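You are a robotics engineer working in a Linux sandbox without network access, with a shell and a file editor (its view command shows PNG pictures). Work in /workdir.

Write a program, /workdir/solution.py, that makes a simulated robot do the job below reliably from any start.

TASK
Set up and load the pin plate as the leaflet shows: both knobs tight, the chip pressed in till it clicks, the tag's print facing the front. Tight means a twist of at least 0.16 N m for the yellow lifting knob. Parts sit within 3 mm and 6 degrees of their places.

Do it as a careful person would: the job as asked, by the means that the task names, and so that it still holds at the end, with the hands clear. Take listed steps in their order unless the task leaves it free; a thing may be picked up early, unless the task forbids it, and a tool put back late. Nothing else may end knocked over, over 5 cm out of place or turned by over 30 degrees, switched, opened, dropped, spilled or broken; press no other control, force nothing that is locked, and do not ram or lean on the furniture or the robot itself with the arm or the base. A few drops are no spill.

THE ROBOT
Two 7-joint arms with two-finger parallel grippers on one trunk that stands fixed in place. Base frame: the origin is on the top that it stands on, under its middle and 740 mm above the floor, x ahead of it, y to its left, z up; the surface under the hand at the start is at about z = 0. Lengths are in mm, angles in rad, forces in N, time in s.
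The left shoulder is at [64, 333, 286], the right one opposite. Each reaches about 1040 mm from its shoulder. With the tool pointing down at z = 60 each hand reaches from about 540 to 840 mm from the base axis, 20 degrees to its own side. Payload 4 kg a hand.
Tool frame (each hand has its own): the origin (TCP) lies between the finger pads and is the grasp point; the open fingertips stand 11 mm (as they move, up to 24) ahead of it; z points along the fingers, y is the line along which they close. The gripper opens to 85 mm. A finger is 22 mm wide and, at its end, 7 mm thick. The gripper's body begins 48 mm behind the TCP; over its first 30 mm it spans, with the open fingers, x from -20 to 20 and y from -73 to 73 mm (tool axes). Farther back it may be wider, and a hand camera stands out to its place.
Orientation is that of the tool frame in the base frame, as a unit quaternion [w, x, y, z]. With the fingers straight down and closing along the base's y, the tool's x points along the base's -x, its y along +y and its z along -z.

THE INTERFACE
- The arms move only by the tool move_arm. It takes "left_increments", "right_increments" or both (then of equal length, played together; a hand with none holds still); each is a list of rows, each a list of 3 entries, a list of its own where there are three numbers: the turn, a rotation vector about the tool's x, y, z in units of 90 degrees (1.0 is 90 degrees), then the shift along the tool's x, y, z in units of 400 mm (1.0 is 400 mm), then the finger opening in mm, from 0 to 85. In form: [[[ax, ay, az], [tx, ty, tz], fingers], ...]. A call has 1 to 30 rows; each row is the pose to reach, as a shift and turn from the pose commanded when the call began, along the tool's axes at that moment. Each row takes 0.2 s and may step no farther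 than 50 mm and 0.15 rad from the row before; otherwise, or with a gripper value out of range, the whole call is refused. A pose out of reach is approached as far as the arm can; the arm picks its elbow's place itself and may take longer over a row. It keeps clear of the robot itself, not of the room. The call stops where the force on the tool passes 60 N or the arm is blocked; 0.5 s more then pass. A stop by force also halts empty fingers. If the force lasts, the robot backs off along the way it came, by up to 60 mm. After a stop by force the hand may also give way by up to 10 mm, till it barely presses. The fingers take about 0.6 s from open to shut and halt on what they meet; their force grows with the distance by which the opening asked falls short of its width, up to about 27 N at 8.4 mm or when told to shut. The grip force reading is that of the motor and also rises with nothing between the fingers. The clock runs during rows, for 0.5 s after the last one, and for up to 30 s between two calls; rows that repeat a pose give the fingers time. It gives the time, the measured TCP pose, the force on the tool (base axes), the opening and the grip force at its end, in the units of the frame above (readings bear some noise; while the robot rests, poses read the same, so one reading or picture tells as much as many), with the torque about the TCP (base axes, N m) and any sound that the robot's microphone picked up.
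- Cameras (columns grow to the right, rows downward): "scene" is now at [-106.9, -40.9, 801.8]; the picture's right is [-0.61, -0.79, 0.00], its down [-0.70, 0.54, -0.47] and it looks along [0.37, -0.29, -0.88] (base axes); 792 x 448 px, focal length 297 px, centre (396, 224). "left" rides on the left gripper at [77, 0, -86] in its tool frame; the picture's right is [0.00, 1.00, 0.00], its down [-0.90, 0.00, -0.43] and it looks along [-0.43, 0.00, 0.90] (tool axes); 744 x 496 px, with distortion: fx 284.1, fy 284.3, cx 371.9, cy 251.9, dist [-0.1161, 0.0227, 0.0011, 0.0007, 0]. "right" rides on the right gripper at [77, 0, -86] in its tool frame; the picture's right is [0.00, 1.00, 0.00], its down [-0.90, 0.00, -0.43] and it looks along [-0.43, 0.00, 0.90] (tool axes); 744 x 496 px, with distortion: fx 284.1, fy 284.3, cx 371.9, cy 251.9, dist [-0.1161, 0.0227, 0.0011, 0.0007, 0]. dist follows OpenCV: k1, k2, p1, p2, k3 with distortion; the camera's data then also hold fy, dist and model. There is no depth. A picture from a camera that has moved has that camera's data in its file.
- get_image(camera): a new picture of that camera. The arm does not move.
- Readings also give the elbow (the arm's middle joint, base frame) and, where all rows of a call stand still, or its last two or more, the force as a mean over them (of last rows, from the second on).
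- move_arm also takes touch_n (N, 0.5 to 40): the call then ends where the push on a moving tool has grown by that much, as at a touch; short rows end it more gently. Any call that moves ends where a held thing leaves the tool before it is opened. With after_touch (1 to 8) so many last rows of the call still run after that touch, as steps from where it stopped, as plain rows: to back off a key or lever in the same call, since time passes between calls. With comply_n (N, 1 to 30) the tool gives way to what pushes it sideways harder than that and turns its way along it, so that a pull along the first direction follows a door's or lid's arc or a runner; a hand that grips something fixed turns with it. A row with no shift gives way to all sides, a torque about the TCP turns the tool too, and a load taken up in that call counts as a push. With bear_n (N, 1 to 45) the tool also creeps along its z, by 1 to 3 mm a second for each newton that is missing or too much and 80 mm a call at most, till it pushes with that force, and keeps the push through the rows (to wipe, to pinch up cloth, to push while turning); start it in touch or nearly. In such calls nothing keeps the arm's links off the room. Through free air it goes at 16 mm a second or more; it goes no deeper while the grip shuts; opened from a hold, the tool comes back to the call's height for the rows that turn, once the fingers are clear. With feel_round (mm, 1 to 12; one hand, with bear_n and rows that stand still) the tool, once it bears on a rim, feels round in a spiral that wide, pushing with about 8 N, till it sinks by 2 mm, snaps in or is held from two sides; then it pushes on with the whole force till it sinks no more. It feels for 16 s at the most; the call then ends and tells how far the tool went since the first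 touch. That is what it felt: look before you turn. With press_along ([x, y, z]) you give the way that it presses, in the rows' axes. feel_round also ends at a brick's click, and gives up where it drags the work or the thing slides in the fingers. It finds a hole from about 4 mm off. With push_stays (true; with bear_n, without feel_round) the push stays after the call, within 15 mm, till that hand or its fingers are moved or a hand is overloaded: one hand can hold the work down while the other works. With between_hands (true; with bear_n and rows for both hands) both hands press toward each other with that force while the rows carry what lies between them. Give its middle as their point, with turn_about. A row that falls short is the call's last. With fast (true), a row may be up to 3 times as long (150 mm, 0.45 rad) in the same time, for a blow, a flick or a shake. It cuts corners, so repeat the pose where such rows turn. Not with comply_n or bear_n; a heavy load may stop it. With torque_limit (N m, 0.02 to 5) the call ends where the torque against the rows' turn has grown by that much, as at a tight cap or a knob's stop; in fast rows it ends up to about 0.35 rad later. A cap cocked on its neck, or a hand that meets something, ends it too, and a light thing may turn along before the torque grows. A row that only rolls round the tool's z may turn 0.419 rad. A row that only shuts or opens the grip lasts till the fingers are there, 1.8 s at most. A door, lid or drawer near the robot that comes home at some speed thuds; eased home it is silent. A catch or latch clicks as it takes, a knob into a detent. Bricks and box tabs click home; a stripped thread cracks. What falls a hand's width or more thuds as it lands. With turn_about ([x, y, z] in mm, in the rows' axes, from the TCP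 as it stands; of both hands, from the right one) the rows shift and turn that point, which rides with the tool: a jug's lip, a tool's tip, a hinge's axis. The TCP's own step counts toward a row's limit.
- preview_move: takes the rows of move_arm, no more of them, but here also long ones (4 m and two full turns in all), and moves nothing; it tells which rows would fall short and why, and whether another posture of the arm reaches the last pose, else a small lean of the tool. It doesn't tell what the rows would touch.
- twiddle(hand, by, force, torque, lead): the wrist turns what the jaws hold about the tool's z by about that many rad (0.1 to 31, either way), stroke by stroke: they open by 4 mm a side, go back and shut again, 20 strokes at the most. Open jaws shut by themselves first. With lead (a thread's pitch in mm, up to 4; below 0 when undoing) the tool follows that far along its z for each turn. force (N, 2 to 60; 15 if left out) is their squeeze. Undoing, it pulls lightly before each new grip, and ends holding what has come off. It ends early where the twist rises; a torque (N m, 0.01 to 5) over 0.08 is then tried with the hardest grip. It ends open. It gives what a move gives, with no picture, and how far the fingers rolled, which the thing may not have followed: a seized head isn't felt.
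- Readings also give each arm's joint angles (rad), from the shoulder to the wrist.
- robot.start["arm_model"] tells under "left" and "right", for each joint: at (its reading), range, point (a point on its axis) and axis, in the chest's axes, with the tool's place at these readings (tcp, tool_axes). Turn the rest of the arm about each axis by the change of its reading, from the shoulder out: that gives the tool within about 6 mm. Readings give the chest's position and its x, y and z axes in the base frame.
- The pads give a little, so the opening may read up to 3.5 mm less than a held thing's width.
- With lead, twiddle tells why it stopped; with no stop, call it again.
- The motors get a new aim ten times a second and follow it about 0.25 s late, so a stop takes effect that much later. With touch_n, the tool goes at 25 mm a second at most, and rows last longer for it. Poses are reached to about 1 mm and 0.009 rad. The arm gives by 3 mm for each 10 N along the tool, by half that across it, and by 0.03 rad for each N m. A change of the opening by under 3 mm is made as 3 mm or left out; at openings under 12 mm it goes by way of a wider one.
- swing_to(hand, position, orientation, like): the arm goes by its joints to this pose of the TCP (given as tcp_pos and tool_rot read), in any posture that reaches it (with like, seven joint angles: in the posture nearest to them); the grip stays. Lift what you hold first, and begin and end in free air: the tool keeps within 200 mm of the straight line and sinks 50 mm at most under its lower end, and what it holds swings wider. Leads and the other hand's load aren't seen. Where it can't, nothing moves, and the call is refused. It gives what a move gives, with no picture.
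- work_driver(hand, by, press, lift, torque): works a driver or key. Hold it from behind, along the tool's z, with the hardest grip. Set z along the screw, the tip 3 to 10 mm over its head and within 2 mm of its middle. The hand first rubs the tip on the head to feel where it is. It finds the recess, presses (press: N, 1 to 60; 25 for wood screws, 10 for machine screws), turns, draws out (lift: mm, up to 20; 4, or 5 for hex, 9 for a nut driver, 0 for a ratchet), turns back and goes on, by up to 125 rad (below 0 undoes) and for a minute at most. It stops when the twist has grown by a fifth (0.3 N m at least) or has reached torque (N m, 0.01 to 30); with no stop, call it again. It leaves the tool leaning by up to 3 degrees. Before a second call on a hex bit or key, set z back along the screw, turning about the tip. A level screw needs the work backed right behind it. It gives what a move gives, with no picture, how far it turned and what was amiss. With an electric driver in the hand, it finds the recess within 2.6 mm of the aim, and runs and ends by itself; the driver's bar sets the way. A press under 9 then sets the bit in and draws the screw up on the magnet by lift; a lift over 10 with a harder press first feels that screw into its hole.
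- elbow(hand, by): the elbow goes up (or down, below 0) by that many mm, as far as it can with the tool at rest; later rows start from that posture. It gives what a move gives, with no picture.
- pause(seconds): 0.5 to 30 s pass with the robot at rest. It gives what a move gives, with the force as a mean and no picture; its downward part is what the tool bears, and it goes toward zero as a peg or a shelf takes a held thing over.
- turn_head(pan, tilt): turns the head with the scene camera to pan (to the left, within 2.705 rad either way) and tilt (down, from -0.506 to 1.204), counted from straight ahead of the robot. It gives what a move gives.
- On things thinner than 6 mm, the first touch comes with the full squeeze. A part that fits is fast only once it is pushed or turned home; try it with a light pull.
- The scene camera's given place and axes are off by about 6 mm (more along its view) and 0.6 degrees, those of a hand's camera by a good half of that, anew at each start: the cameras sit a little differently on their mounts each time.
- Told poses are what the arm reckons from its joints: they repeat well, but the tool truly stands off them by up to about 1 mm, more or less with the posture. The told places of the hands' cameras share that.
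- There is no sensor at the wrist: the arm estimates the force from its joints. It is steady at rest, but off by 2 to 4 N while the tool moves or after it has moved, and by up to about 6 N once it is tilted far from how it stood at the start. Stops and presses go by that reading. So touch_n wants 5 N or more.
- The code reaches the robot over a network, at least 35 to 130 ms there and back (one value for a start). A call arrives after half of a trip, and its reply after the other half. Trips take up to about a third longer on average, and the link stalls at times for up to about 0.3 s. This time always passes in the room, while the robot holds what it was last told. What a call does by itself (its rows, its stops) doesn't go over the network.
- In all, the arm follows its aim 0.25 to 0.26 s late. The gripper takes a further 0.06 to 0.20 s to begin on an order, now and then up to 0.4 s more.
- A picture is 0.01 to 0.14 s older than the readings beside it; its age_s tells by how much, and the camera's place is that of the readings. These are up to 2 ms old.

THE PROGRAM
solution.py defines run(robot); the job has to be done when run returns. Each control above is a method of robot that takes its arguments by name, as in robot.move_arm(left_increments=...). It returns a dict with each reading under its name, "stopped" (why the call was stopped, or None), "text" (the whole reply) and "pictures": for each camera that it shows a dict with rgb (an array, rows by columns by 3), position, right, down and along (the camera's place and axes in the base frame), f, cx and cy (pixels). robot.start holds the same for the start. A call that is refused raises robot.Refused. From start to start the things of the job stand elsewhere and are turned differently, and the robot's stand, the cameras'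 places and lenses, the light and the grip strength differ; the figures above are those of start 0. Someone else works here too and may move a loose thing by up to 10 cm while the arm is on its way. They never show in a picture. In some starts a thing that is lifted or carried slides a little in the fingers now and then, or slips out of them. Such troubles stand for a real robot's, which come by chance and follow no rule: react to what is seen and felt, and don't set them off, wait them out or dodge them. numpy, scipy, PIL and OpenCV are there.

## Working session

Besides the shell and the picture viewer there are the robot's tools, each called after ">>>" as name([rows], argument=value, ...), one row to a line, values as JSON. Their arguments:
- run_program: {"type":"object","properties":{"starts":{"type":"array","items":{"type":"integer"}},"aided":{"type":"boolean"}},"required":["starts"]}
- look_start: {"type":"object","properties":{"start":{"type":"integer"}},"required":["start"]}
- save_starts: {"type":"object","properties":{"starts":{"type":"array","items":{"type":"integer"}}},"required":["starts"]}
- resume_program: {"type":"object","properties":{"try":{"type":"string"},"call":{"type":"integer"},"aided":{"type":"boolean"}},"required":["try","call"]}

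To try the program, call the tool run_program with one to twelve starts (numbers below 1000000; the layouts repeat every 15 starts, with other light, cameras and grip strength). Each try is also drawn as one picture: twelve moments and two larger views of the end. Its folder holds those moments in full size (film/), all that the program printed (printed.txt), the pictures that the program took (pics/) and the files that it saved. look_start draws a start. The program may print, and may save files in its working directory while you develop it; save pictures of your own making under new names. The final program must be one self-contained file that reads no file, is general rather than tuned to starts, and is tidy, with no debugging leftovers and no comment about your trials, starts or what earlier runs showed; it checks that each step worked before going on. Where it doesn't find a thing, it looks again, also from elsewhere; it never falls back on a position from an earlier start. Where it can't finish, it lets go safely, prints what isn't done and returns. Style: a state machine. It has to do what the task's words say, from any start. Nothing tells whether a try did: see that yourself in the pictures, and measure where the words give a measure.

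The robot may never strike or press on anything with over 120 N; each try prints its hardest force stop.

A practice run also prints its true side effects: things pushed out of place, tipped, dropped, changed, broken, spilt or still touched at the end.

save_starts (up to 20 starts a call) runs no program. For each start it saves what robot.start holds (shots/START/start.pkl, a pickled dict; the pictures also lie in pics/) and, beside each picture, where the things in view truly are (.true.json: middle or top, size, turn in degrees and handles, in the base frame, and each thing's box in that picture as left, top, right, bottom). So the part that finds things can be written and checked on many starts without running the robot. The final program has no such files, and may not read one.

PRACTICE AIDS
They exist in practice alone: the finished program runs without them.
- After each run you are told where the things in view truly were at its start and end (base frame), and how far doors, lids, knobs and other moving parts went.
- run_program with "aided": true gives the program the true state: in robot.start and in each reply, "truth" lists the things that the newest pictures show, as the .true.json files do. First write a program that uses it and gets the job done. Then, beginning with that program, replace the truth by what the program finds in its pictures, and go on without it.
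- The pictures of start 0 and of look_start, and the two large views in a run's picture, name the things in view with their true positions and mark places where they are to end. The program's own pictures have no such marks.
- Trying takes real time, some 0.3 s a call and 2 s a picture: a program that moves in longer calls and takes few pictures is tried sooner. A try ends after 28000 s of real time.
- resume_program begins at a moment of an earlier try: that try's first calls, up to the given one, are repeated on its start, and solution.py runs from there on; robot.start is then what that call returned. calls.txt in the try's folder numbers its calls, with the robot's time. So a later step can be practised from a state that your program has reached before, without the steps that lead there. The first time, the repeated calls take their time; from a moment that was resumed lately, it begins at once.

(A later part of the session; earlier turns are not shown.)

```bash
cd /workdir; cat src/25_grasp.py src/30_hand.py src/50_cell.py
```

```text
# ------------------------------------------------------------------ grasps

PAD_HALF_WIDTH, PAD_LENGTH = 11.0, 37.0
HEADINGS = np.radians(np.arange(0, 360, 15))


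@dataclass
class Grasp:
    """A part as it sits in the jaws (in the tool frame), the width that they take
    it by, and how far that is from the firmest hold."""
    part: Part
    width: float
    shy: float = 0.0

    def poses(self, part):
        """The tool poses, with level jaws and from above, that hold it where `part` is."""
        by_ends = abs(self.part.axis[1]) > 0.5
        spins = np.zeros(1) if part.kind is TAG else vec(0, np.pi) if by_ends or not part.on_end or part.leaning else HEADINGS
        axes = part.frame @ about(2, spins) @ self.part.frame.T
        axes = axes[(np.abs(axes[:, 2, 1]) < 0.3) & (axes[:, 2, 2] < -0.45)]
        return part.foot - axes @ self.part.foot, axes


def make_grasps(kind, frame, stands, cramped):
    """The firmest hold that has a part's axes at `frame` in the tool frame, some shallower ones and, if room is
    `cramped`, some off its middle. In each of the `stands` (part, ground) the fingertips stay above the ground."""
    width = vec(2 * kind.radius, TAG_WIDTH if kind is TAG else 2 * kind.radius, kind.length)[np.abs(frame[1]).argmax()]
    tip = fingertip(width)
    # A tag that lies flat offers only its thin edges, so the fingertips go right down for it.
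    flat = kind is TAG and any(part.lying for part, _ in stands)

    def firmness(feet):
        line = feet[:, None, :] + np.arange(kind.body[0], kind.body[1] + 0.5)[:, None] * frame[:, 2]
        inside = np.minimum(PAD_HALF_WIDTH - np.abs(line[..., 0]), PAD_LENGTH / 2 - np.abs(line[..., 2] - tip + PAD_LENGTH / 2))
        hold = np.clip(inside + 0.5 + 2.5 * flat, 0, 3.5).sum(-1) + 0.1 * np.maximum(inside, 0).sum(-1)
        return (hold + 0.01 * line[..., 2].mean(-1)) * (line[..., 2].min(-1) >= -25)

    attitudes = [Grasp(Part(kind, np.zeros(3), frame), width).poses(part)[1] for part, _ in stands]
    if not all(len(axes) for axes in attitudes):
        return []
    feet = np.stack(np.meshgrid(np.arange(-60, 60.5), -frame[1, 2] * kind.length / 2, np.arange(-40, 85.5)), -1).reshape(-1, 3)
    for (part, ground), axes in zip(stands, attitudes):
        corners = vec((-PAD_HALF_WIDTH, 0, tip), (PAD_HALF_WIDTH, 0, tip)) - feet[:, None, :]
        feet = feet[(corners @ axes[0, 2]).min(-1) + part.foot[2] >= ground + (2.9 if part.on_end else 0.1 if flat else 1.2)]
    if not len(feet):
        return []
    firmest = feet[firmness(feet).argmax()]
    grasps = []
    for aside, shy in itertools.product((0, -6, 6, -12, 12) if cramped else (0,), (0, 5, 10)):
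        foot = feet[norm(feet - firmest - vec(aside, 0, shy)).argmin()]
        if firmness(foot[None])[0] >= 12 + 3 * shy and not any(norm(foot - other.part.foot) < 3 for other in grasps):
            grasps.append(Grasp(Part(kind, foot, frame), width, norm(foot - firmest)))
    return grasps


# ------------------------------------------------------------------ motion

class Hand:
    """One arm of the robot, moved by absolute tool poses."""

    def __init__(self, robot, readings, side):
        self.robot, self.readings, self.side = robot, readings, side
        self.arm = Arm(robot.start, side)
        self.asked = min(self.opening, 85.0)
        self.aim = self.pos, self.axes
        self.heard = ""

    def _read(self, name):
        return self.readings[f"{self.side}_{name}"]

    @property
    def pos(self):
        return np.array(self._read("tcp_pos"), float)

    @property
    def axes(self):
        return Rotation.from_quat(np.roll(self._read("tool_rot"), -1)).as_matrix()

    @property
    def joints(self):
        return np.array(self._read("joint angles"), float)

    @property
    def force(self):
        return np.array(self._read("contact_force"), float)

    @property
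    def opening(self):
        return float(self._read("opening"))

    @property
    def twist(self):
        """The torque against turning clockwise, seen from above."""
        return float(self._read("ft_torque")[2])

    def call(self, control, **arguments):
        try:
            reply = getattr(self.robot, control)(**arguments)
        except self.robot.Refused as refusal:
            raise Setback(f"{control} was refused: {refusal}") from refusal
        self.readings.update(reply)
        self.heard += str(reply.get("heard", ""))
        return reply

    def rows(self, poses):
        pos, axes = self.aim
        return [[(turn_of(axes.T @ a) / (np.pi / 2)).tolist(), (axes.T @ (p - pos) / 400).tolist(), self.asked]
                for p, a in poses]

    def follow(self, poses, **options):
        """Passes through tool poses, one row each. Rows count from the pose last
        commanded, so `aim` has to keep step with that."""
        start = self.aim[0]
        reply = self.call("move_arm", **{f"{self.side}_increments": self.rows(poses)}, **options)
        self.aim = poses[-1]
        if "row's line" in (reply["stopped"] or ""):
            way = unit(poses[-1][0] - start)
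            self.aim = start + way * (way @ (self.pos - start)), poses[-1][1]
        elif reply["stopped"] or "bear_n" in options or "out of reach" in reply["text"]:
            self.aim = self.pos, self.axes
        return reply

    def line(self, pos=None, axes=None, step=30.0):
        """Poses on a straight way from the present aim; what is left out stays as it is."""
        start, frame = self.aim
        shift = np.zeros(3) if pos is None else pos - start
        spin = np.zeros(3) if axes is None else turn_of(axes @ frame.T)
        count = int(min(max(norm(shift) / step, norm(spin) / 0.12) + 1, 28))
        return [(start + share * shift, turn(share * spin) @ frame) for share in np.arange(1, count + 1) / count]

    def move(self, pos=None, axes=None, step=30.0):
        self._expect_no_stop(self.follow(self.line(pos, axes, step)))

    def touch(self, pos, axes=None, force=8.0):
        """Goes gently toward a pose. True if it met something on the way."""
        reply = self.follow(self.line(pos, axes, 4.0), touch_n=force)
        if "row's line" in (reply["stopped"] or ""):
            return True
        self._expect_no_stop(reply)
        return False

    def bear_down(self, force, rows, **options):
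        """Presses straight down for some rows. Gives why the call stopped, if it did."""
        down = (self.aim[1].T @ -UP).tolist()
        return self.follow([self.aim] * rows, bear_n=force, press_along=down, **options)["stopped"]

    def push(self, most):
        """Presses straight down by small steps, giving way to the side, till something
        snaps or the force passes `most`. Then it eases off where it stands."""
        for _ in range(20):
            if "snap" in self.heard or self.force[2] > most:
                break
            self.move(self.aim[0] + 0.25 * self.force * (1, 1, 0) - 2 * UP)
        self.move(self.pos)

    def follows(self, *shifts):
        """How far the last of these shifts truly moves the hand. It then goes back the way it came."""
        start = self.pos
        for shift in shifts:
            before = self.pos
            self.move(start + shift, step=2)
        moved = norm(self.pos - before)
        self.move(start + shifts[0], step=2)
        self.move(start, step=2)
        return moved

    def rolling(self, angle, sink=0.0):
        """Poses that roll an upright tool clockwise as seen from above, and lower it by `sink`."""
        pos, axes = self.aim
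        shares = np.linspace(0, 1, int(abs(angle) / 0.4) + 2)[1:]
        return [(pos - share * sink * UP, axes @ about(2, share * angle)) for share in shares]

    def roll(self, angle, sink=0.0):
        self._expect_no_stop(self.follow(self.rolling(angle, sink)))

    def can_roll(self, angle):
        reply = self.robot.preview_move(**{f"{self.side}_increments": self.rows(self.rolling(angle))})
        return "every row is in reach" in reply["text"]

    def grip(self, opening):
        self.asked = float(np.clip(opening, 0, 85))
        self.follow([self.aim] * 2)

    def _expect_no_stop(self, reply):
        if reply["stopped"] or "out of reach" in reply["text"]:
            raise Setback(f"the {self.side} arm fell short: {reply['stopped'] or 'out of reach'}")

    def swing(self, q, splits=4):
        """Goes straight to a posture; in halves where the robot refuses the whole, or
        where the tool would swing so wide or so low that it would choose a way of its own."""
        way = self.arm.forward(np.linspace(self.joints, q, 21))[0][:, 7]
        wide = segment_gap(way, way[0], way[-1]).max() > 110 or way[:, 2].min() < way[[0, -1], 2].min() - 25
        if (wide and splits) or not self._swung(q):
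            if not splits:
                raise Setback(f"the {self.side} arm may not swing there")
            self.swing((self.joints + q) / 2, splits - 1)
            self.swing(q, splits - 1)

    def _swung(self, q):
        joints, axes = self.arm.forward(q)
        try:
            reply = self.call("swing_to", hand=self.side, position=joints[7].tolist(), like=q.tolist(),
                              orientation=np.roll(Rotation.from_matrix(axes).as_quat(), 1).tolist())
        except Setback:
            return False
        miss = np.inf if reply["stopped"] else norm(self.pos - joints[7])
        self.aim = (joints[7], axes) if miss < 3 else (self.pos, self.axes)
        if miss > 15:
            raise Setback(f"the {self.side} arm did not arrive: {reply['stopped']}")
        return True

    def balls(self):
        """Balls (x, y, z, radius) that cover the column, the arm and the hand as they stand."""
        column = [(*self.arm.shoulder[:2], z, 50) for z in range(110, 320, 30)]
        hand = hand_balls(self.opening)
        return np.r_[column, np.c_[self.arm.balls(self.joints)], np.c_[carry(hand, self.pos, self.axes), hand[:, 3]]]

    def capsules(self, q):
        """The arm in a posture, as an obstacle for the other one."""
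        p, axes = self.arm.forward(q)
        camera = p[7] + axes @ vec(70, 0, -130)
        return [(p[1], p[3], 70), (p[3], p[5], LINK_RADIUS), (p[5], p[6], 65), (p[6], p[7], 90), (camera, camera, 65)]


# ------------------------------------------- the robot, and what it knows

CAMERA = vec(77, 0, -86)
# A camera's place, and the tool's heading and lean in degrees.
PARKING = {"right": ((120, -770, 420), 270, 0), "left": ((330, 400, 420), 180, 0)}
LOOKOUTS = {
    "right": (((80, -660, 400), 180, 5), ((50, -570, 380), 250, 0), ((340, -400, 330), 350, 0),
              ((350, -230, 330), 20, -10), ((330, -480, 250), 300, -10), ((290, -700, 390), 330, 0)),
    "left": (((130, -110, 380), 180, 5), ((230, -280, 300), 230, 20), ((310, -60, 390), 330, 5)),
}
LEANS = np.radians(np.arange(-180, 180, 11.25))
TIP_LEANS = np.radians(np.arange(-40, 41, 5))
STROKE = np.pi


@dataclass
class Station:
    """A tool pose at a part or its place, and the posture that is `rise` above it."""
    cost: float
    hand: Hand
    pos: np.ndarray
    axes: np.ndarray
    rise: float
    above: np.ndarray

    def cost_from(self, q):
        return self.cost + travel_cost(q, self.above)

    def resembles(self, other):
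        return self.hand is other.hand and norm(self.pos - other.pos) < 25 and np.trace(self.axes.T @ other.axes) > 2.85


@dataclass
class Transfer:
    """One hand's way to take a part to a goal in one grip."""
    cost: float
    part: Part
    goal: Goal
    grasp: Grasp
    opening: float
    pick: Station
    place: Station
    setbacks: int = 0

    @property
    def gripped(self):
        return max(self.grasp.width - 4, 1) < self.pick.hand.opening < self.grasp.width + 2.5


@dataclass
class Drag:
    """A way to drag a part along, with the shut fingertips on top of it."""
    part: Part
    station: Station
    shift: np.ndarray


class Cell:
    """The two arms, and the room as last seen."""

    def __init__(self, robot):
        self.readings = dict(robot.start)
        self.hands = {side: Hand(robot, self.readings, side) for side in SIDES}
        self.mounts = {side: np.zeros(6) for side in SIDES}
        self.plate, self.bench = None, None
        self.parts, self.shunned, self.holds = [], [], {}
        self.random = np.random.default_rng(0)
        self.parking = {side: self.viewpoint(hand, *PARKING[side], alone=True) for side, hand in self.hands.items()}

    def partner(self, hand):
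        return self.hands[SIDES[1 - SIDES.index(hand.side)]]

    @property
    def travel_height(self):
        return max([60.0] + [part.span[1] for part in self.parts]) + 18

    def planner(self, hand, without=None, other=None):
        """A planner for one arm, with the other arm in the posture `other`."""
        columns, fixtures, things = Obstacles(), Obstacles(), Obstacles()
        for shoulder in (each.arm.shoulder for each in self.hands.values()):
            columns.capsule(shoulder * (1, 1, 0), shoulder, COLUMN_RADIUS)
        fixtures.box((70, 0, -50), (360, 1000, 50), np.eye(3))
        # The robot's mast and head, the wall, and the neighbouring job.
        things.post((0, 0), 52, 85)
        things.box((15, 0, 95), (68, 35, 22), np.eye(3))
        things.capsule((0, 0, 100), (-150, 0, 740), 35)
        things.capsule((-130, 0, 790), (-130, 0, 790), 110)
        things.box((-390, 0, 500), (100, 1500, 1000), np.eye(3))
        things.box((70, 600, 0), (360, 600 - WORK_AREA[1][1], 150), np.eye(3))
        # Until the leaflet is found, the whole back of the bench is kept clear for it.
        things.box(*leaflet_box(*(self.bench and self.bench.leaflet or (vec(30, -400, 0), 0.0, 500))))
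        if self.plate:
            blocks = [((0, 0), PLATE_HALF, PLATE_TOP), ((0, 0), (10, 182), 8)]
            blocks += [(stud, (4, 4), STUD_TOP) for stud in STUDS]
            blocks += [(rack, half, top) for rack in RACKS for half, top in ((RACK_HALF, RACK_TOP), ((9, 52), 8))]
            for middle, half, top in blocks:
                fixtures.box(self.plate.at(middle, 0), (*half, top), about(2, self.plate.yaw))
        for part in self.parts:
            if part is not without:
                part.block(things)
        if other is not None:
            for capsule in self.partner(hand).capsules(other):
                things.capsule(*capsule)
        return Planner(hand.arm, columns, fixtures, things, self.travel_height)

    # ---- going places

    def go(self, hand, q, balls, load=None):
        planner = self.planner(hand, load, self.partner(hand).joints)
        path = load and planner.path(hand.joints, q, balls, True) or planner.path(hand.joints, q, balls, False)
        if not path:
            raise Setback(f"the {hand.side} arm has no clear way")
        for posture in path:
            hand.swing(posture)

    def viewpoint(self, hand, camera, heading, lean, alone=False):
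        """An easy posture that has the hand's camera at a place, or None."""
        offsets = vec(-30, -20, -10, 0, 10, 20, 30)
        axes = tool_axes(np.radians(heading + offsets), np.radians(np.full(len(offsets), lean)))
        planner = self.planner(hand, other=None if alone else self.partner(hand).joints)
        cost, pose, q = planner.postures(vec(*camera) - axes @ CAMERA, axes, hand_balls(85))
        cost = cost + travel_cost(q, hand.joints) + 0.1 * np.maximum(np.abs(offsets[pose]) - 10, 0)
        easy = (q[:, 5] > 0) & (planner.link_gap(q) > 15) if len(q) else []
        return q[easy][cost[easy].argmin()] if np.any(easy) else None

    def park(self, hand):
        q = self.parking[hand.side]
        if norm(hand.arm.forward(q)[0][7] - hand.pos) > 10:
            self.go(hand, q, hand_balls(hand.opening))

    def arrive(self, station, opening):
        """Brings an empty hand over a station, with the other arm out of the way."""
        hand = station.hand
        self.park(self.partner(hand))
        hand.grip(opening)
        self.go(hand, station.above, hand_balls(opening))

    # ---- looking

    def picture(self, hand):
        """A view with its camera where the arm reckons it, so that what it shows is right for that arm."""
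        picture = hand.call("get_image", camera=hand.side)["pictures"][hand.side]
        return View(picture, hand.side, self.mounts[hand.side], np.r_[hand.balls(), self.partner(hand).balls()])

    def anchor(self, view):
        """Places a view's camera by those of the plate's holes that no part hides."""
        holes = self.plate.at(PLATE_HOLES[:, :2], PLATE_HOLES[:, 2])
        view.holes = spot_holes(view, self.plate, PLATE_HOLES[in_sight(holes, view.origin, self.parts, 7)], 3.0)
        settle(view, self.plate, self.mounts[view.side])
        return view

    def bias(self, hand, point):
        """How far the arm's own reckoning of a point on the plate is off, as its camera shows."""
        view = self.picture(hand)
        origin, axes = view.origin, view.axes
        self.anchor(view)
        return origin + axes @ view.axes.T @ (point - view.origin) - point

    def look_around(self, stray, focus):
        """Views of the whole work area, from places up to `stray` away
        from the usual lookouts, and from close around `focus` if it is given."""
        views = []
        for side, first in zip(SIDES, (0, 45)):
            hand = self.hands[side]
            self.park(self.partner(hand))
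            hand.grip(85)
            headings = range(first, 360, 90) if focus is not None else ()
            close = [(vec(*focus[:2], 220) + 85 * level(np.radians(heading)), heading, 0) for heading in headings]
            for camera, heading, lean in [*LOOKOUTS[side], *close]:
                away = stray * self.random.uniform(-1, 1, (6, 4)) * np.linspace(1, 0, 6)[:, None]
                options = (self.viewpoint(hand, camera + off[:3] * (1, 1, 0.4), heading + 0.6 * off[3], lean) for off in away)
                q = next((q for q in options if q is not None), None)
                if q is not None:
                    self.go(hand, q, hand_balls(85))
                    views.append(self.picture(hand))
        if not self.plate:
            self._find_plate(views)
        for view in views:
            view.correct(self.mounts[view.side])
            self.anchor(view)
        self.bench = Bench(views, self.plate, [np.zeros(3), self.hands["right"].arm.root])
        return views

    def _find_plate(self, views):
        matches = [(match_plate(view), len(view.holes[0])) for view in views]
        plate, holes = max(matches, key=lambda match: match[1], default=(None, 0))
        if not holes:
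            raise Setback("the plate is not in sight")
        plate, mounts = calibrate(views, plate, self.mounts)
        for view in views:
            view.correct(mounts[view.side])
            view.holes = spot_holes(view, plate, PLATE_HOLES, 3.0)
        if min(sum(len(view.holes[0]) for view in views if view.side == side) for side in SIDES) < 30:
            raise Setback("too few of the plate's holes are in sight")
        self.plate, self.mounts = calibrate(views, plate, mounts)

    # ---- planning the work

    def stations(self, hand, part, pos, axes, balls, rise, roll=0.0):
        """The ways to have a hand at any of these poses at a part, with the other arm parked.
        Those that resemble one which has failed cost more."""
        planner = self.planner(hand, part, self.parking[self.partner(hand).side])
        stations = [Station(cost, hand, pos[pose], axes[pose], rise, q)
                    for cost, pose, q in zip(*planner.postures(pos, axes, balls, rise, roll))]
        for station in stations:
            station.cost += 3 * sum(station.resembles(other) for other in self.shunned)
        return stations

    def tip_stations(self, part, point, width, opening, leans=(0.0,), roll=0.0):
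        """The ways to bring either hand's fingertips, as they stand at `width`, down to a point at a part; the easiest first."""
        options = []
        for hand, lean in itertools.product(self.hands.values(), leans):
            axes = tool_axes(HEADINGS, np.full(len(HEADINGS), lean))
            pos = point - axes @ vec(-PAD_HALF_WIDTH * np.sign(lean), 0, fingertip(width))
            for station in self.stations(hand, part, pos, axes, hand_balls(opening), self.travel_height + 4 - point[2], roll):
                options.append((station.cost_from(hand.joints) + 4 * abs(lean), station))
        return [station for _, station in sorted(options, key=lambda option: option[0])]

    def holding(self, hand, without, grasp, opening, spot, roll=0.0):
        """The stations at which a hand would hold a part at a spot. They are kept in `holds` till the room changes."""
        key = hand, without, opening, roll, *np.r_[grasp.part.foot, grasp.part.frame.flat, spot.foot, spot.frame.flat].round(2)
        if key not in self.holds:
            balls = np.r_[hand_balls(opening), hand_balls(grasp.width)]
            lowest = (spot.balls()[:, 2] - spot.balls()[:, 3]).min()
            self.holds[key] = self.stations(hand, without, *grasp.poses(spot), balls, self.travel_height + 2 - lowest, roll)
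        return self.holds[key]

    def grasps(self, part, goal, cramped):
        """The holds that suit a part both where it is and at a goal."""
        stands = (part, self.plate.floor(part.middle)), (goal.entry if goal.screwed else goal.place, goal.ground)
        if part.leaning and part.kind is not TAG and goal.depth > 5:
            return []
        # A tag is taken by its edges if it lies or is to be laid down, and else by its faces.
        by_faces = not (part.lying or goal.place.lying)
        headings = vec(0, np.pi) + np.pi / 2 * by_faces if part.kind is TAG else (0.0,)
        frames = [tool_axes(heading, lean).T for lean in ([0.0] if goal.screwed else LEANS) for heading in headings]
        if cramped and not part.on_end:
            frames += [tool_axes(0.0, lean).T @ about(0, end) for lean in LEANS for end in (-np.pi / 2, np.pi / 2)]
        return [grasp for frame in frames for grasp in make_grasps(part.kind, frame, stands, cramped)]

    def plan(self, parts, goal, cramped=False):
        """The easiest transfer of any of these parts to a goal in one grip, or None."""
        offers = []
        for part in parts:
            for grasp, play in itertools.product(self.grasps(part, goal, cramped), (12, 6, 4) if cramped else (12, 6)):
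                leans = vec(*(grasp.poses(spot)[1][0, 2, 0] for spot in (part, goal.entry)))
                handicap = 0.6 * np.abs(leans).sum() + 1.5 * max(-leans[0], 0) + 0.15 * grasp.shy + 0.15 * (12 - play)
                offers += [(handicap, part, grasp, grasp.width + play, hand) for hand in self.hands.values()]
        best, least = None, np.inf
        for handicap, part, grasp, opening, hand in sorted(offers, key=lambda offer: offer[0]):
            if handicap + 0.5 > least:
                break
            if len(parts) == 1 and not self.holding(hand, part, grasp, opening, part):
                continue
            in_the_way = part if norm(part.middle - goal.place.middle) < 100 else None
            places = self.holding(hand, in_the_way, grasp, opening, goal.entry, goal.screwed * STROKE / 2)
            hopeful = places and handicap + 0.5 + min(place.cost for place in places) < least
            picks = hopeful and self.holding(hand, part, grasp, opening, part)
            if not picks:
                continue
            costs = (np.array([pick.cost_from(hand.joints) for pick in picks])[:, None] + [place.cost for place in places] + handicap
                     + travel_cost(np.array([pick.above for pick in picks])[:, None], np.array([place.above for place in places])))
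            if costs.min() < least:
                i, j = np.unravel_index(costs.argmin(), costs.shape)
                best, least = Transfer(costs.min(), part, goal, grasp, opening, picks[i], places[j]), costs.min()
        return best

    def halts(self, part, upright):
        """Free places where a part can be left, upright or on its side: in a rack, or on the bench, well in reach."""
        kind, root = part.kind, self.hands["right"].arm.root
        others = [other for other in self.parts if other is not part]
        for rack in rack_places(self.plate):
            if rack.place.kind is kind and not any(overlap(rack.place, other) for other in others):
                if upright:
                    yield rack
                elif kind is TAG:
                    yield from (Goal(0, rack.place.moved(UP, side * rack.place.frame[:, 0]), rack.ground) for side in (-np.pi / 2, np.pi / 2))
        if upright and kind is TAG:
            return
        tipped = about(1, -np.copysign(np.pi / 2, part.frame[2, 0]))
        frames, height = ([np.eye(3)], kind.length / 2) if upright else (about(2, np.arange(4) * np.pi / 2) @ tipped, kind.radius)
        spots = sorted(self.bench.bare_spots(others), key=lambda spot: abs(norm(spot - root) - 330) + 0.6 * abs(spot[0] - 260))
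        for spot, frame in itertools.product(spots[:6], frames):
            yield Goal(0, centred(kind, spot + height * UP, frame), spot[2])

    @contextmanager
    def supposing(self, part, *instead):
        """Lets plans be made as if the part were elsewhere, or gone."""
        kept = self.parts, self.holds
        self.parts, self.holds = [other for other in self.parts if other is not part] + list(instead), {}
        try:
            yield
        finally:
            self.parts, self.holds = kept

    def relay(self, part, goal):
        """The first of up to three transfers that bring a part to a goal, or None."""
        def leads_on(halt, goals):
            with self.supposing(part, halt.place):
                return any(self.plan([halt.place], onward) for onward in goals)

        stands = list(itertools.islice((halt for halt in self.halts(part, True) if leads_on(halt, [goal])), 4))
        sides = list(self.halts(part, False)) if stands else []
        for cramped, halt in itertools.product((False, True), stands + sides):
            first = self.plan([part], halt, cramped)
            if first and (halt in stands or leads_on(halt, [goal, *stands])):
                return first
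        return None

    def drag(self, part):
        """The drag that leaves a lying part with the most room around it, or None."""
        stations = part.lying and self.tip_stations(part, vec(*part.middle[:2], part.span[1]), 0, 0, TIP_LEANS)
        if not stations:
            return None
        pos, axes = np.array([each.pos for each in stations[:200]]), np.array([each.axes for each in stations[:200]])
        planner, floor = self.planner(stations[0].hand, part), self.plate.floor(part.middle)
        cloud = grid(part.middle - 56, part.middle + 56, 2.0, part.middle[2]).reshape(-1, 3)
        sunk = cloud * (1, 1, 0) + (floor + min(part.kind.radius, 5)) * UP
        body, around = sunk[part.contains(cloud, -1.0)], sunk[part.contains(cloud, 18)]
        shares = np.linspace(0, 1, 13)[:, None, None]

        def crowd(shift):
            """How hemmed in the part is once it has moved so far: by things around it, and by the arm's column."""
            column = planner.columns.gap((part.middle + shift)[None], 0.0)
            return planner.solid(around + shift).mean() + 0.003 * max(70 - column, 0)

        best, least = None, crowd(np.zeros(3)) - 0.01
        for length, way in itertools.product((14, 28, 42, 56, 80), level(HEADINGS)):
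            # A round part rolls, and so follows only half of what the fingers do across it.
            shift = length * way
            across = (shift - part.axis * (part.axis @ shift)) * (1, 1, 0) * (part.kind is not TAG)
            moved, end = shift - across / 2, part.middle + shift
            inside = (end > CARRY_SPACE[0]).all() and (end < CARRY_SPACE[1]).all() and self.plate.floor(end) == floor
            cost = crowd(moved) + 0.0003 * length
            if norm(across) < 15 and inside and cost < least:
                touching = planner.solid(body + shares * moved).sum(-1)
                clear = touching.max() <= touching[0] and planner.fits(pos + shares[::3] * shift, axes, hand_balls(0)).all(0)
                if np.any(clear):
                    best, least = Drag(part, stations[clear.argmax()], shift), cost
        return best

    def make_room(self, part, goal, movable):
        """A transfer that takes away one of the `movable` parts which keeps the fingers from this one, or None."""
        near = sorted(movable, key=lambda other: norm(other.middle - part.middle) - other.kind.radius)
        for other in [other for other in near if other is not part and norm(other.middle - part.middle) < 90][:4]:
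            with self.supposing(other):
                helps = self.relay(part, goal)
            for halt in self.halts(other, True) if helps else ():
                transfer = norm(halt.place.middle - part.middle) > 100 and self.plan([other], halt)
                if transfer:
                    return transfer
        return None
```

```bash
cd /workdir; cat src/40_view.py src/42_plate.py src/44_parts.py src/46_bench.py
```

```text
# ------------------------------------------------------------------ vision

SPHERE = unit(np.array([point for point in itertools.product(range(-2, 3), repeat=3) if any(point)], float))


class View:
    """A picture with its camera. `told` is the camera's pose as the robot gives it, and
    `free` marks the pixels that are not taken up by the `balls` of the robot itself."""

    def __init__(self, picture, side, mount, balls):
        self.side = side
        self.rgb = np.asarray(picture["rgb"], np.float32)
        self.focal = vec(picture["f"], picture.get("fy", picture["f"]))
        self.centre = vec(picture["cx"], picture["cy"])
        self.dist = np.array(picture.get("dist", np.zeros(5)), float)
        axes = np.array([picture["right"], picture["down"], picture["along"]], float).T
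        self.told = np.array(picture["position"], float), Rotation.from_matrix(axes).as_matrix()
        self.correct(mount)
        self.free = np.zeros(self.rgb.shape[:2], np.uint8)
        self.free[2:-2, 2:-2] = 1
        self.holes = np.zeros((0, 3)), np.zeros((0, 2))
        for *middle, radius in balls:
            self.cover(middle + (radius + 1) * SPHERE)

    def cover(self, points):
        """Masks the part of the picture that a convex body with these corners takes up."""
        points = points[(points - self.origin) @ self.axes[:, 2] > 20]
        if len(points):
            cv2.fillConvexPoly(self.free, cv2.convexHull(self.project(points).round().astype(np.int32)), 0)

    @cached_property
    def edges(self):
        """Each pixel's edge as a vector at twice the angle of its normal, of length 0 to 1."""
        tone = cv2.GaussianBlur(np.log(self.rgb + 25), (0, 0), 0.8)
        gx, gy = cv2.Sobel(tone, -1, 1, 0) / 8, cv2.Sobel(tone, -1, 0, 1) / 8
        steep = np.sqrt((gx ** 2 + gy ** 2).sum(-1)) + 1e-6
        doubled = np.dstack([(gx ** 2 - gy ** 2).sum(-1), 2 * (gx * gy).sum(-1)])
        return doubled * (self.free / (steep * (steep + 0.06)))[..., None]

    @cached_property
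    def tints(self):
        """How much redder, bluer and lighter than the bench's wood each pixel is, as logarithms."""
        r, g, b = np.moveaxis(np.log(cv2.GaussianBlur(self.rgb, (0, 0), 0.8) + 5), -1, 0)
        tints = np.dstack([r - g, b - g, g])
        values, shown = self.sample(grid(*WORK_AREA, 6.0, 0.0), tints)
        red, blue, light = np.moveaxis(values, -1, 0)
        wooden = shown & (red > 0.08) & (red - blue > 0.3) & (blue > -0.6) & (light > 4.2)
        return tints - (np.median(values[wooden], 0) if wooden.sum() > 50 else vec(0.2, -0.3, 5.0))

    def correct(self, error):
        """Places the camera by a shift and a turn in its own axes."""
        origin, axes = self.told
        self.origin, self.axes = origin + axes @ error[:3], axes @ turn(error[3:])

    def project(self, points):
        """Pixels of points; those behind the camera or far aside land outside the picture."""
        seen = (np.asarray(points) - self.origin) @ self.axes
        depth = np.maximum(seen[..., 2], 1e-3)
        x, y = np.clip(seen[..., 0] / depth, -9, 9), np.clip(seen[..., 1] / depth, -9, 9)
        k1, k2, p1, p2, k3 = self.dist
        r2 = x * x + y * y
        near = np.minimum(r2, 4.5)
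        scale = 1 + near * (k1 + near * (k2 + near * k3))
        bent = np.stack([x * scale + 2 * p1 * x * y + p2 * (r2 + 2 * x * x),
                         y * scale + 2 * p2 * x * y + p1 * (r2 + 2 * y * y)], -1)
        return bent * self.focal + self.centre

    def sample(self, points, image=None):
        """The picture's values at points (rows, columns, 3), and which of them it shows."""
        pixels = self.project(points).astype(np.float32)
        values = cv2.remap(self.rgb if image is None else image, pixels, None, cv2.INTER_LINEAR)
        return values, cv2.remap(self.free, pixels, None, cv2.INTER_NEAREST) > 0


def grid(low, high, step, z):
    """Points of a level grid; rows run along x and columns along y."""
    x, y = np.meshgrid(np.arange(low[0], high[0] + step / 2, step),
                       np.arange(low[1], high[1] + step / 2, step), indexing="ij")
    return np.stack([x, y, np.full_like(x, z, float)], -1)


def ring_kernel(inner, outer):
    size = int(np.ceil(outer)) + 1
    r = np.hypot(*np.mgrid[-size:size + 1, -size:size + 1])
    kernel = (np.clip(outer - r + 0.5, 0, 1) - np.clip(inner - r + 0.5, 0, 1) * (inner > 0)).astype(np.float32)
    return kernel / kernel.sum()


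def peaks(score, least, apart):
    """Rows and columns of the local maxima over `least`, the best first."""
    top = cv2.dilate(score, np.ones((2 * apart + 1,) * 2, np.uint8))
    found = np.argwhere((score >= top) & (score > least))
    return found[np.argsort(-score[tuple(found.T)])]


# ------------------------------------------- finding the plate by its holes

def hole_score(view, points, step):
    """How much each point of a level grid looks like the middle of a hole."""
    values, shown = view.sample(points)
    grey = values.mean(-1)
    inner = cv2.filter2D(grey, -1, ring_kernel((HOLE_RADIUS - 1.6) / step, HOLE_RADIUS / step))
    outer = cv2.filter2D(grey, -1, ring_kernel(HOLE_RADIUS / step, (HOLE_RADIUS + 1.6) / step))
    size = int(2 * (HOLE_RADIUS + 1.6) / step)
    return (outer - inner) / (outer + 10) * cv2.erode(shown.astype(np.uint8), np.ones((size, size), np.uint8))


def match_plate(view):
    """Searches a view for the plate's pattern of holes. Notes the holes that fit, and gives the plate or None."""
    points = grid(*WORK_AREA, 1.0, PLATE_TOP)
    found = points[tuple(peaks(hole_score(view, points, 1.0), 0.15, 5)[:70].T)]
    spots, model = found[:, :2] @ (1, 1j), PLATE_HOLES[:, :2] @ (1, 1j)
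    first, second = np.array(list(itertools.permutations(range(len(model)), 2))).T
    spans = model[second] - model[first]
    most, plate = 11, None
    for a, b in itertools.combinations(spots[:30], 2):
        alike = np.abs(np.abs(spans) - abs(b - a)) < 0.06 * abs(b - a)
        if abs(b - a) < 90 or not alike.any():
            continue
        spin = (b - a) / spans[alike]
        origin = a - spin * model[first[alike]]
        apart = np.abs((origin[:, None] + spin[:, None] * model)[..., None] - spots)
        fits = apart.min(-1) < 2.2
        best = fits.sum(-1).argmax()
        if fits[best].sum() > most:
            most = fits[best].sum()
            plate = Plate(vec(origin[best].real, origin[best].imag, 0), np.angle(spin[best]))
            view.holes = PLATE_HOLES[fits[best]], view.project(found[apart[best].argmin(-1)[fits[best]]])
    return plate


def spot_holes(view, plate, holes, search):
    """Those of the holes (x, y, z in the plate's frame) that the view shows, and their pixels."""
    step, margin = 0.4, 16
    half = search + margin * step
    patch = grid((-half, -half), (half, half), step, 0.0)
    seen, pixels = [], []
    for hole in holes:
        middle = plate.at(hole[:2], hole[2])
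        sight = view.origin - middle
        if sight[2] < 0.5 * norm(sight):
            continue
        score = hole_score(view, middle + patch, step)[margin:-margin, margin:-margin]
        i, j = np.unravel_index(score.argmax(), score.shape)
        if score[i, j] > 0.15 and 0 < i < len(score) - 1 and 0 < j < len(score) - 1:
            shift = vec(summit(score[i - 1:i + 2, j]), summit(score[i, j - 1:j + 2]), 0) * step
            seen.append(hole)
            pixels.append(view.project(middle + patch[i + margin, j + margin] + shift))
    return np.reshape(seen, (-1, 3)), np.reshape(pixels, (-1, 2))


def summit(three):
    """Where a parabola through three neighbouring values peaks."""
    return (three[0] - three[2]) / min(2 * (three[0] + three[2] - 2 * three[1]), -1e-9)


MOUNT_SPREAD = vec(3, 3, 5, 0.007, 0.007, 0.007)
POSTURE_SPREAD = vec(0.5, 0.5, 0.5, 0.001, 0.001, 0.001)
PIXEL_SPREAD = 0.2


def misfit(view, plate, error):
    view.correct(error)
    holes, pixels = view.holes
    return (view.project(plate.at(holes[:, :2], holes[:, 2])) - pixels).ravel() / PIXEL_SPREAD


def calibrate(views, plate, mounts):
    """Fits the plate and each hand camera's place on its mount to the holes spotted in the views."""
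    views = [view for view in views if len(view.holes[0]) >= 4]

    def unpack(x):
        return Plate(x[:3], x[3]), dict(zip(SIDES, x[4:16].reshape(2, 6) * MOUNT_SPREAD)), x[16:].reshape(-1, 6)

    def residuals(x):
        plate, mounts, postures = unpack(x)
        fits = [misfit(view, plate, mounts[view.side] + own * POSTURE_SPREAD) for view, own in zip(views, postures)]
        return np.concatenate([soften(np.concatenate(fits)), x[4:], [x[2] / 1.0]])

    guess = [plate.origin, [plate.yaw], *(mounts[side] / MOUNT_SPREAD for side in SIDES), np.zeros(6 * len(views))]
    return unpack(least_squares(residuals, np.concatenate(guess), x_scale="jac", max_nfev=40).x)[:2]


def soften(residuals):
    """Lets far-off residuals count for little in a least-squares fit."""
    return np.sign(residuals) * np.sqrt(4 * np.log1p(residuals ** 2 / 4))


def settle(view, plate, mount):
    """Places a view's camera by its mount and, where it shows enough holes, by those."""
    own = np.zeros(6)
    if len(view.holes[0]) >= 4:
        own = least_squares(lambda x: np.r_[soften(misfit(view, plate, mount + x * POSTURE_SPREAD)), x], own).x
    view.correct(mount + own * POSTURE_SPREAD)


# ----------------------------------------- finding parts by their outlines

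# How well an outline has to agree for a part to have stayed where it was put, to be seen, and to be certain.
STAYED, SEEN, CERTAIN = 0.21, 0.33, 0.42
LEGIBLE = 0.75
COLOURS = {
    PIN: lambda red, blue, light: light < -0.55,
    TAG: lambda red, blue, light: (red < -0.28) & (blue < 0.18),
    CHIP: lambda red, blue, light: (blue > 0.47) & (light > -0.9),
    KNOB: lambda red, blue, light: (blue < -0.3) & (blue < -0.5 - 1.8 * red),
    BRASS: lambda red, blue, light: (blue < -0.2) & (blue > -0.65 - 1.8 * red),
    ALUMINIUM: lambda red, blue, light: (red < -0.1) & (blue > 0.15) & (blue < 0.45) & (light > -0.6),
}


def in_sight(points, eye, parts, margin):
    """Whether the line from each point to `eye` misses all the parts by a margin."""
    line = points + np.multiply.outer(np.arange(0, 140, 5), unit(eye - points))
    hidden = np.zeros(points.shape[:-1], bool)
    for part in parts:
        hidden |= part.contains(line, margin).any(0)
    return ~hidden


def outline(part, eye, plate):
    """The ends (n, 2, 3) of short pieces of the part's edges, as far as they are in sight from `eye`."""
    kind = part.kind
    if kind is TAG:
        corners = np.array(list(itertools.product((-kind.radius, kind.radius), (-TAG_WIDTH / 2, TAG_WIDTH / 2), (0, kind.length))))
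        lines = [(a, b) for a, b in itertools.combinations(corners, 2) if (a != b).sum() == 1]
        chains = []
    else:
        x, y, _ = (eye - part.foot) @ part.frame
        aside = np.arccos(min(kind.radius / max(np.hypot(x, y), 1e-6), 1))
        lines = [(r * out + z * UP, next_r * out + next_z * UP)
                 for out in level(np.arctan2(y, x) + vec(-aside, aside))
                 for (z, r), (next_z, next_r) in zip(kind.profile, kind.profile[1:]) if next_z > z]
        chains = [r * level(np.linspace(0, 2 * np.pi, 25)) + z * UP for z, r in kind.profile]
    chains += [np.linspace(a, b, int(norm(b - a) / 3) + 2) for a, b in lines]
    ends = part.foot + np.concatenate([np.stack([chain[:-1], chain[1:]], 1) for chain in chains]) @ part.frame.T
    middles = ends.mean(1)
    sight = middles + unit(eye - middles) * vec(1.5, 3, 5, 8, 12, 18, 25, 35)[:, None, None]
    return ends[~part.contains(sight, -0.35).any(0) & ~plate.hides(middles, eye)]


def blanked(view, parts, plate):
    """A copy of the view in which these parts are blanked out."""
    cover = np.zeros_like(view.free)
    for part in parts:
        pixels = view.project(outline(part, view.origin, plate)).reshape(-1, 2)
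        if len(pixels) and unit(part.middle - view.origin) @ view.axes[:, 2] > 0.4:
            cv2.fillConvexPoly(cover, cv2.convexHull(pixels.round().astype(np.int32)), 1)
    rest = copy.copy(view)
    rest.free = view.free * (1 - cv2.dilate(cover, np.ones((5, 5), np.uint8)))
    rest.edges, rest.tints = view.edges * rest.free[..., None], view.tints
    return rest


def agreement(part, views, plate, motions=np.zeros((1, 6))):
    """How well (up to 1) the part's outline lies on edges in the views,
    after each small motion: a shift, and a turn about its middle."""
    total, weight = np.zeros(len(motions)), 30.0
    for view in views:
        u, v = view.project(part.middle)
        if not (0 < u < view.free.shape[1] and 0 < v < view.free.shape[0]):
            continue
        ends = outline(part, view.origin, plate)
        if not len(ends):
            continue
        middles = ends.mean(1)
        pixels = view.project(middles)
        du, dv = (view.project(ends[:, 1]) - view.project(ends[:, 0])).T
        length = np.hypot(du, dv) + 1e-6
        flows = [*np.eye(3), *(np.cross(axis, middles - part.middle) for axis in np.eye(3))]
        slopes = np.stack([view.project(middles + 0.01 * flow) - pixels for flow in flows]) / 0.01
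        edges = cv2.remap(view.edges, (pixels + np.tensordot(motions, slopes, 1)).astype(np.float32), None, cv2.INTER_LINEAR)
        total += edges[..., 0] @ ((dv ** 2 - du ** 2) / length) - edges[..., 1] @ (2 * du * dv / length)
        weight += length @ view.sample(middles[None])[1][0]
    return total / weight


def fit(part, views, plate, shifts, spin=np.zeros(3), passes=2):
    """Moves a part till its outline suits the views best: either way along each of the
    vectors `shifts`, and by the turn `spin`. Gives the part, and its agreement."""
    ways = np.array([(*shift, 0, 0, 0) for shift in shifts] + [(0, 0, 0, *spin)], float)
    step = min(1.3 * norm(view.origin - part.middle) / view.focal[0] for view in views)
    for last in np.arange(passes) == 1:
        counts = np.ceil((norm(ways[:, :3]) + norm(ways[:, 3:]) * part.kind.length / 2) / step).astype(int)
        shares = itertools.product(*(np.arange(-count, count + 1) / max(count, 1) for count in counts))
        motions = np.array(list(shares)) @ ways
        scores = agreement(part, views, plate, motions)
        weights = np.maximum(scores - scores.max() + 0.08 * last + 1e-9, 0)
        part = part.moved(*np.average(motions, 0, weights).reshape(2, 3))
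        ways, step = 2.5 * ways / np.maximum(counts, 2.5)[:, None], step / 2.5
    return part, scores.max()


def fit_resting(part, views, plate, reach, passes=2):
    """Fits a part that may slide and turn on the top that it rests on."""
    round_from_above = part.kind is not TAG and part.on_end and not part.leaning
    return fit(part, views, plate, reach * np.eye(3)[:2], UP * (0.0 if round_from_above else 0.13), passes)


def fit_free(part, views, plate, spreads=(6, 6, 4, 3, 2, 1.5, 1, 0.5)):
    """Fits a part that may be askew in any way, by random motions of these sizes in turn."""
    kind, random = part.kind, np.random.default_rng(0)
    for spread in spreads:
        motions = random.normal(0, spread, (1000, 6)) * random.uniform(0, 1, (1000, 1)) * np.repeat((1, 2 / kind.length), 3)
        scores = agreement(part, views, plate, motions)
        part = part.moved(*motions[scores.argmax()].reshape(2, 3))
    if kind is TAG:
        return part, scores.max()
    x, y, z = -part.axis if len(kind.profile) == 2 and part.axis[2] < 0 else part.axis
    tilt = np.arctan2(np.hypot(x, y), z)
    square = np.round(tilt / (np.pi / 2)) * np.pi / 2
    frame = about(2, np.arctan2(y, x)) @ about(1, square if abs(tilt - square) < 4 / kind.length else tilt)
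    return centred(kind, part.middle, frame), scores.max()


def above_floor(part, plate):
    return part.middle[2] > plate.floor(part.middle) + part.kind.radius - 2.5


def second_look(part, score, views, plate):
    """The part as it was fitted or, where that suits the views clearly better, askew."""
    if score > 0.5 and not part.lying:
        return part
    propped = [part.moved(10 * UP, 0.45 * way) for way in level(HEADINGS[::6]) if part.lying]
    askew, better = max((fit_free(guess, views, plate) for guess in [part, *propped]), key=lambda find: find[1])
    plausible = norm(askew.middle - part.middle) < 0.35 * part.kind.length and above_floor(askew, plate)
    return askew if askew.tilt > 0.12 and plausible and better > max(score + 0.06, CERTAIN) else part


def resting(kind, lying):
    """The ways that a part can rest on a flat top: the height of its middle, and its frames."""
    ends = (0.0, np.pi) if len(kind.profile) > 2 else (0.0,)
    headings = np.arange(0, np.pi, np.pi / 12) if lying or kind is TAG else (0.0,)
    frames = [about(2, heading) @ about(1, end - lying * np.pi / 2) for heading in headings for end in ends]
    return kind.radius if lying else kind.length / 2, frames


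def share(views, plate, points, colour, doubt=0.0):
    """Of the views that show each point, and `doubt` more, the share in which it has a colour."""
    votes, count = 0.0, doubt
    for view in views:
        tints, shown = view.sample(points, view.tints)
        shown &= ~plate.hides(points, view.origin)
        votes, count = votes + shown * colour(*np.moveaxis(tints, -1, 0)), count + shown
    return (votes / np.maximum(count, 2)).astype(np.float32)


def seeds(kind, height, views, plate, bench):
    """Places where the middle of such a part may be at this height over the floor, the likeliest first."""
    points = bench.points + (plate.floor(bench.points) + height)[..., None] * UP
    votes = share(views, plate, points + max(height - 5, 0) * UP, COLOURS[kind])
    core = cv2.blur(votes, (max(int(kind.radius / MAP_STEP), 2),) * 2)
    rank = core + cv2.GaussianBlur(votes, (0, 0), 6 / MAP_STEP) - 0.5 * cv2.GaussianBlur(votes, (0, 0), 30 / MAP_STEP)
    rank[(core < 0.55) | ~bench.open] = 0
    while rank.max() > 0:
        i, j = np.unravel_index(rank.argmax(), rank.shape)
        cv2.circle(rank, (int(j), int(i)), int(13 / MAP_STEP), 0, -1)
        yield points[i, j]


def overlap(a, b):
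    return a.contains(b.balls()[:, :3], 0.5 * b.kind.radius).any()


def best_pose(kind, spot, views, plate, postures):
    """The resting pose near a spot that suits the views best, and its agreement."""
    finds = []
    for height, frames in (resting(kind, lying) for lying in postures):
        middle = vec(*spot[:2], plate.floor(spot) + height)
        finds += [fit(centred(kind, middle, frame), views, plate, 9 * np.eye(3)[:2], passes=1)
                  for frame in frames]
    return max(finds, key=lambda find: find[1])


def search(kind, count, views, plate, bench, known):
    """Up to `count` parts of a kind that rest on the bench, the plate or a rack, besides those known."""
    views, finds = [blanked(view, known, plate) for view in views], []
    for lying, most in ((False, 400), (True, 100)):
        for seed in itertools.islice(seeds(kind, resting(kind, lying)[0], views, plate, bench), most):
            certain = [part for part, score in finds if score > CERTAIN]
            if len(certain) >= count:
                break
            if any(part.contains(seed, 4) for part in known + certain):
                continue
            part, score = best_pose(kind, seed, views, plate, [lying])
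            if score > 0.75 * SEEN and not any(overlap(other, part) for other in known + certain):
                finds.append(fit_resting(best_pose(kind, part.middle, views, plate, [False, True])[0], views, plate, 2))
    parts = []
    for part, score in sorted(finds, key=lambda find: -find[1]):
        if score > SEEN and len(parts) < count and not any(overlap(other, part) for other in known + parts):
            parts.append(second_look(part, score, views, plate))
    return parts


def blobs(kind, views, plate, bench):
    """Places at any height where the views agree on a lump of the kind's colour, the likeliest first."""
    steps = vec(5, MAP_STEP, MAP_STEP)
    points = bench.points + np.arange(3, 100, steps[0])[:, None, None, None] * UP
    votes = np.stack([share(views, plate, layer, COLOURS[kind], 3) ** 3 for layer in points])
    votes *= bench.open & (points[..., 2] > plate.floor(bench.points))
    size = max(0.7 * kind.radius, 4)
    rank = gaussian_filter(votes, size / steps, mode="constant") - 2 * gaussian_filter(votes, 3 * size / steps, mode="constant")
    tops = (rank == maximum_filter(rank, 7)) & (rank > 0.02)
    return points[tops][np.argsort(-rank[tops])]


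def search_askew(kind, views, plate, bench, known):
    """A part that leans on something or lies on top of other parts: a list of one, or of none."""
    views, finds = [blanked(view, known, plate) for view in views], []
    for spot in blobs(kind, views, plate, bench)[:6]:
        near = sorted(views, key=lambda view: norm(view.origin - spot))[:8]
        rough = [fit_free(centred(kind, spot, frame), near, plate, (8, 6, 4)) for frame in Rotation.random(60, 0).as_matrix()]
        fine = [fit_free(part, views, plate) for part, _ in sorted(rough, key=lambda find: -find[1])[:4]]
        finds += [(part, score) for part, score in fine
                  if score > SEEN and above_floor(part, plate) and not any(overlap(other, part) for other in known)]
        if any(score > CERTAIN for _, score in finds):
            break
    return [part for part, _ in sorted(finds, key=lambda find: -find[1])[:1]]


def lettering(tag, views, plate):
    """How well (up to 1) the tag's front matches its two lines of white print, in the view that matches best."""
    y, z = np.meshgrid(np.arange(-20, 20.5), np.arange(4, 44.5))
    points = tag.foot + np.stack([np.full_like(y, TAG.radius), y, z], -1) @ tag.frame.T
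    printed = (np.abs(z - 37) < 4.5) & (np.abs(y) < 19) | (np.abs(z - 25) < 4.5) & (np.abs(y) < 12)
    matches = [0.0]
    for view in views:
        tints, shown = view.sample(points, view.tints)
        shown &= ~plate.hides(points, view.origin)
        white, green = gaussian_filter(tints[..., 0] + tints[..., 2], 1.5), COLOURS[TAG](*np.moveaxis(tints, -1, 0))
        if unit(view.origin - tag.middle) @ tag.frame[:, 0] < 0.2 or shown.mean() < 0.65:
            continue
        if green[shown & ~printed].mean() > 0.6 and white[shown & printed].mean() > white[shown & ~printed].mean() + 0.1:
            matches.append(np.corrcoef(white[shown], gaussian_filter(1.0 * printed, 1.5)[shown])[0, 1])
    return max(matches)


def read_tag(tag, views, plate):
    """The tag with its frame set by its print, as far as the views show that."""
    turns = [about(2, a) @ about(0, b) for a in (0, np.pi) for b in np.arange(4) * np.pi / 2]
    variants = [tag.moved(np.zeros(3), tag.frame @ turn_of(t)) for t in turns]
    scores = [lettering(variant, views, plate) for variant in variants]
    if max(scores) > LEGIBLE:
        return variants[np.argmax(scores)]
    return variants[4] if tag.frame[2, 0] > 0.8 else tag
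# ------------------------------------------------ the bench and the leaflet

MAP_STEP = 2.0
LEAFLET_LEAN, LEAFLET_LENGTH = np.radians(27), 320.0


def wooden(red, blue, light):
    return (np.abs(red) < 0.09) & (np.abs(blue) < 0.14) & (light > -0.8)


def leaflet_box(edge, yaw, half_width):
    """The leaflet as a box that leans back from the middle of its lower edge."""
    axes = about(2, yaw) @ about(1, -LEAFLET_LEAN)
    return edge + axes @ vec(-70, 0, LEAFLET_LENGTH / 2), (70, half_width, LEAFLET_LENGTH / 2), axes


class Bench:
    """A map of the bench top: where a part may be, where it is bare, and where the leaflet stands."""

    def __init__(self, views, plate, columns):
        self.points = grid(*WORK_AREA, MAP_STEP, plate.origin[2])
        wood = share(views, plate, self.points, wooden)
        top = np.zeros(wood.shape, np.uint8)
        solid = cv2.erode((wood > 0.4).astype(np.uint8), np.ones((3, 3), np.uint8))
        cv2.fillConvexPoly(top, cv2.convexHull(cv2.findNonZero(solid)), 1)
        self.open = top > 0
        for column in columns:
            self.open &= norm(self.points[..., :2] - column[:2]) > 48
        self.leaflet = self._find_leaflet(wood > 0.15)
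        if self.leaflet:
            edge, yaw, half_width = self.leaflet
            local = (self.points - edge) @ about(2, yaw)
            self.open &= (local[..., 0] > 0) | (np.abs(local[..., 1]) > half_width)
        bare = np.pad((wood > 0.4) & self.open, 1).astype(np.uint8)
        self.room = MAP_STEP * cv2.distanceTransform(cv2.medianBlur(bare, 5) * np.pad(top, 1), cv2.DIST_L2, 5)[1:-1, 1:-1]

    def _find_leaflet(self, wood):
        """The longest straight border with wood before it and none behind: its middle, yaw and half length."""
        middle = self.points[0, wood.shape[1] // 2]
        best = 200.0, None
        for yaw in np.radians(np.arange(-20, 20.5, 0.5)):
            strip = middle + grid((0, -600), (220, 600), MAP_STEP, 0.0) @ about(2, yaw).T
            cells = np.moveaxis((strip[..., :2] - WORK_AREA[0]) / MAP_STEP, -1, 0)
            seen = map_coordinates(wood.astype(np.float32), cells, order=1, cval=1.0)
            border = (seen[4:] - seen[:-4]) * (cells[0, :-4] > 0)
            row = border.sum(-1).argmax()
            if MAP_STEP * border[row].sum() > best[0]:
                runs, _ = label(cv2.blur(seen[max(row - 3, 0)][None], (5, 1))[0] < 0.5)
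                along = strip[row + 2, runs == np.bincount(runs, border[row] * (runs > 0)).argmax()]
                best = MAP_STEP * border[row].sum(), (along.mean(0), yaw, norm(along[-1] - along[0]) / 2 + 8)
        return best[1]

    def bare_spots(self, parts):
        """Roomy places, well apart, to set a part down on."""
        room = self.room.copy()
        for part in parts:
            room = np.minimum(room, norm(self.points[..., :2] - part.middle[:2]) - part.kind.length / 2).astype(np.float32)
        spots = []
        while room.max() > 38:
            i, j = np.unravel_index(room.argmax(), room.shape)
            cv2.circle(room, (int(j), int(i)), int(70 / MAP_STEP), 0, -1)
            spots.append(self.points[i, j])
        return spots
```

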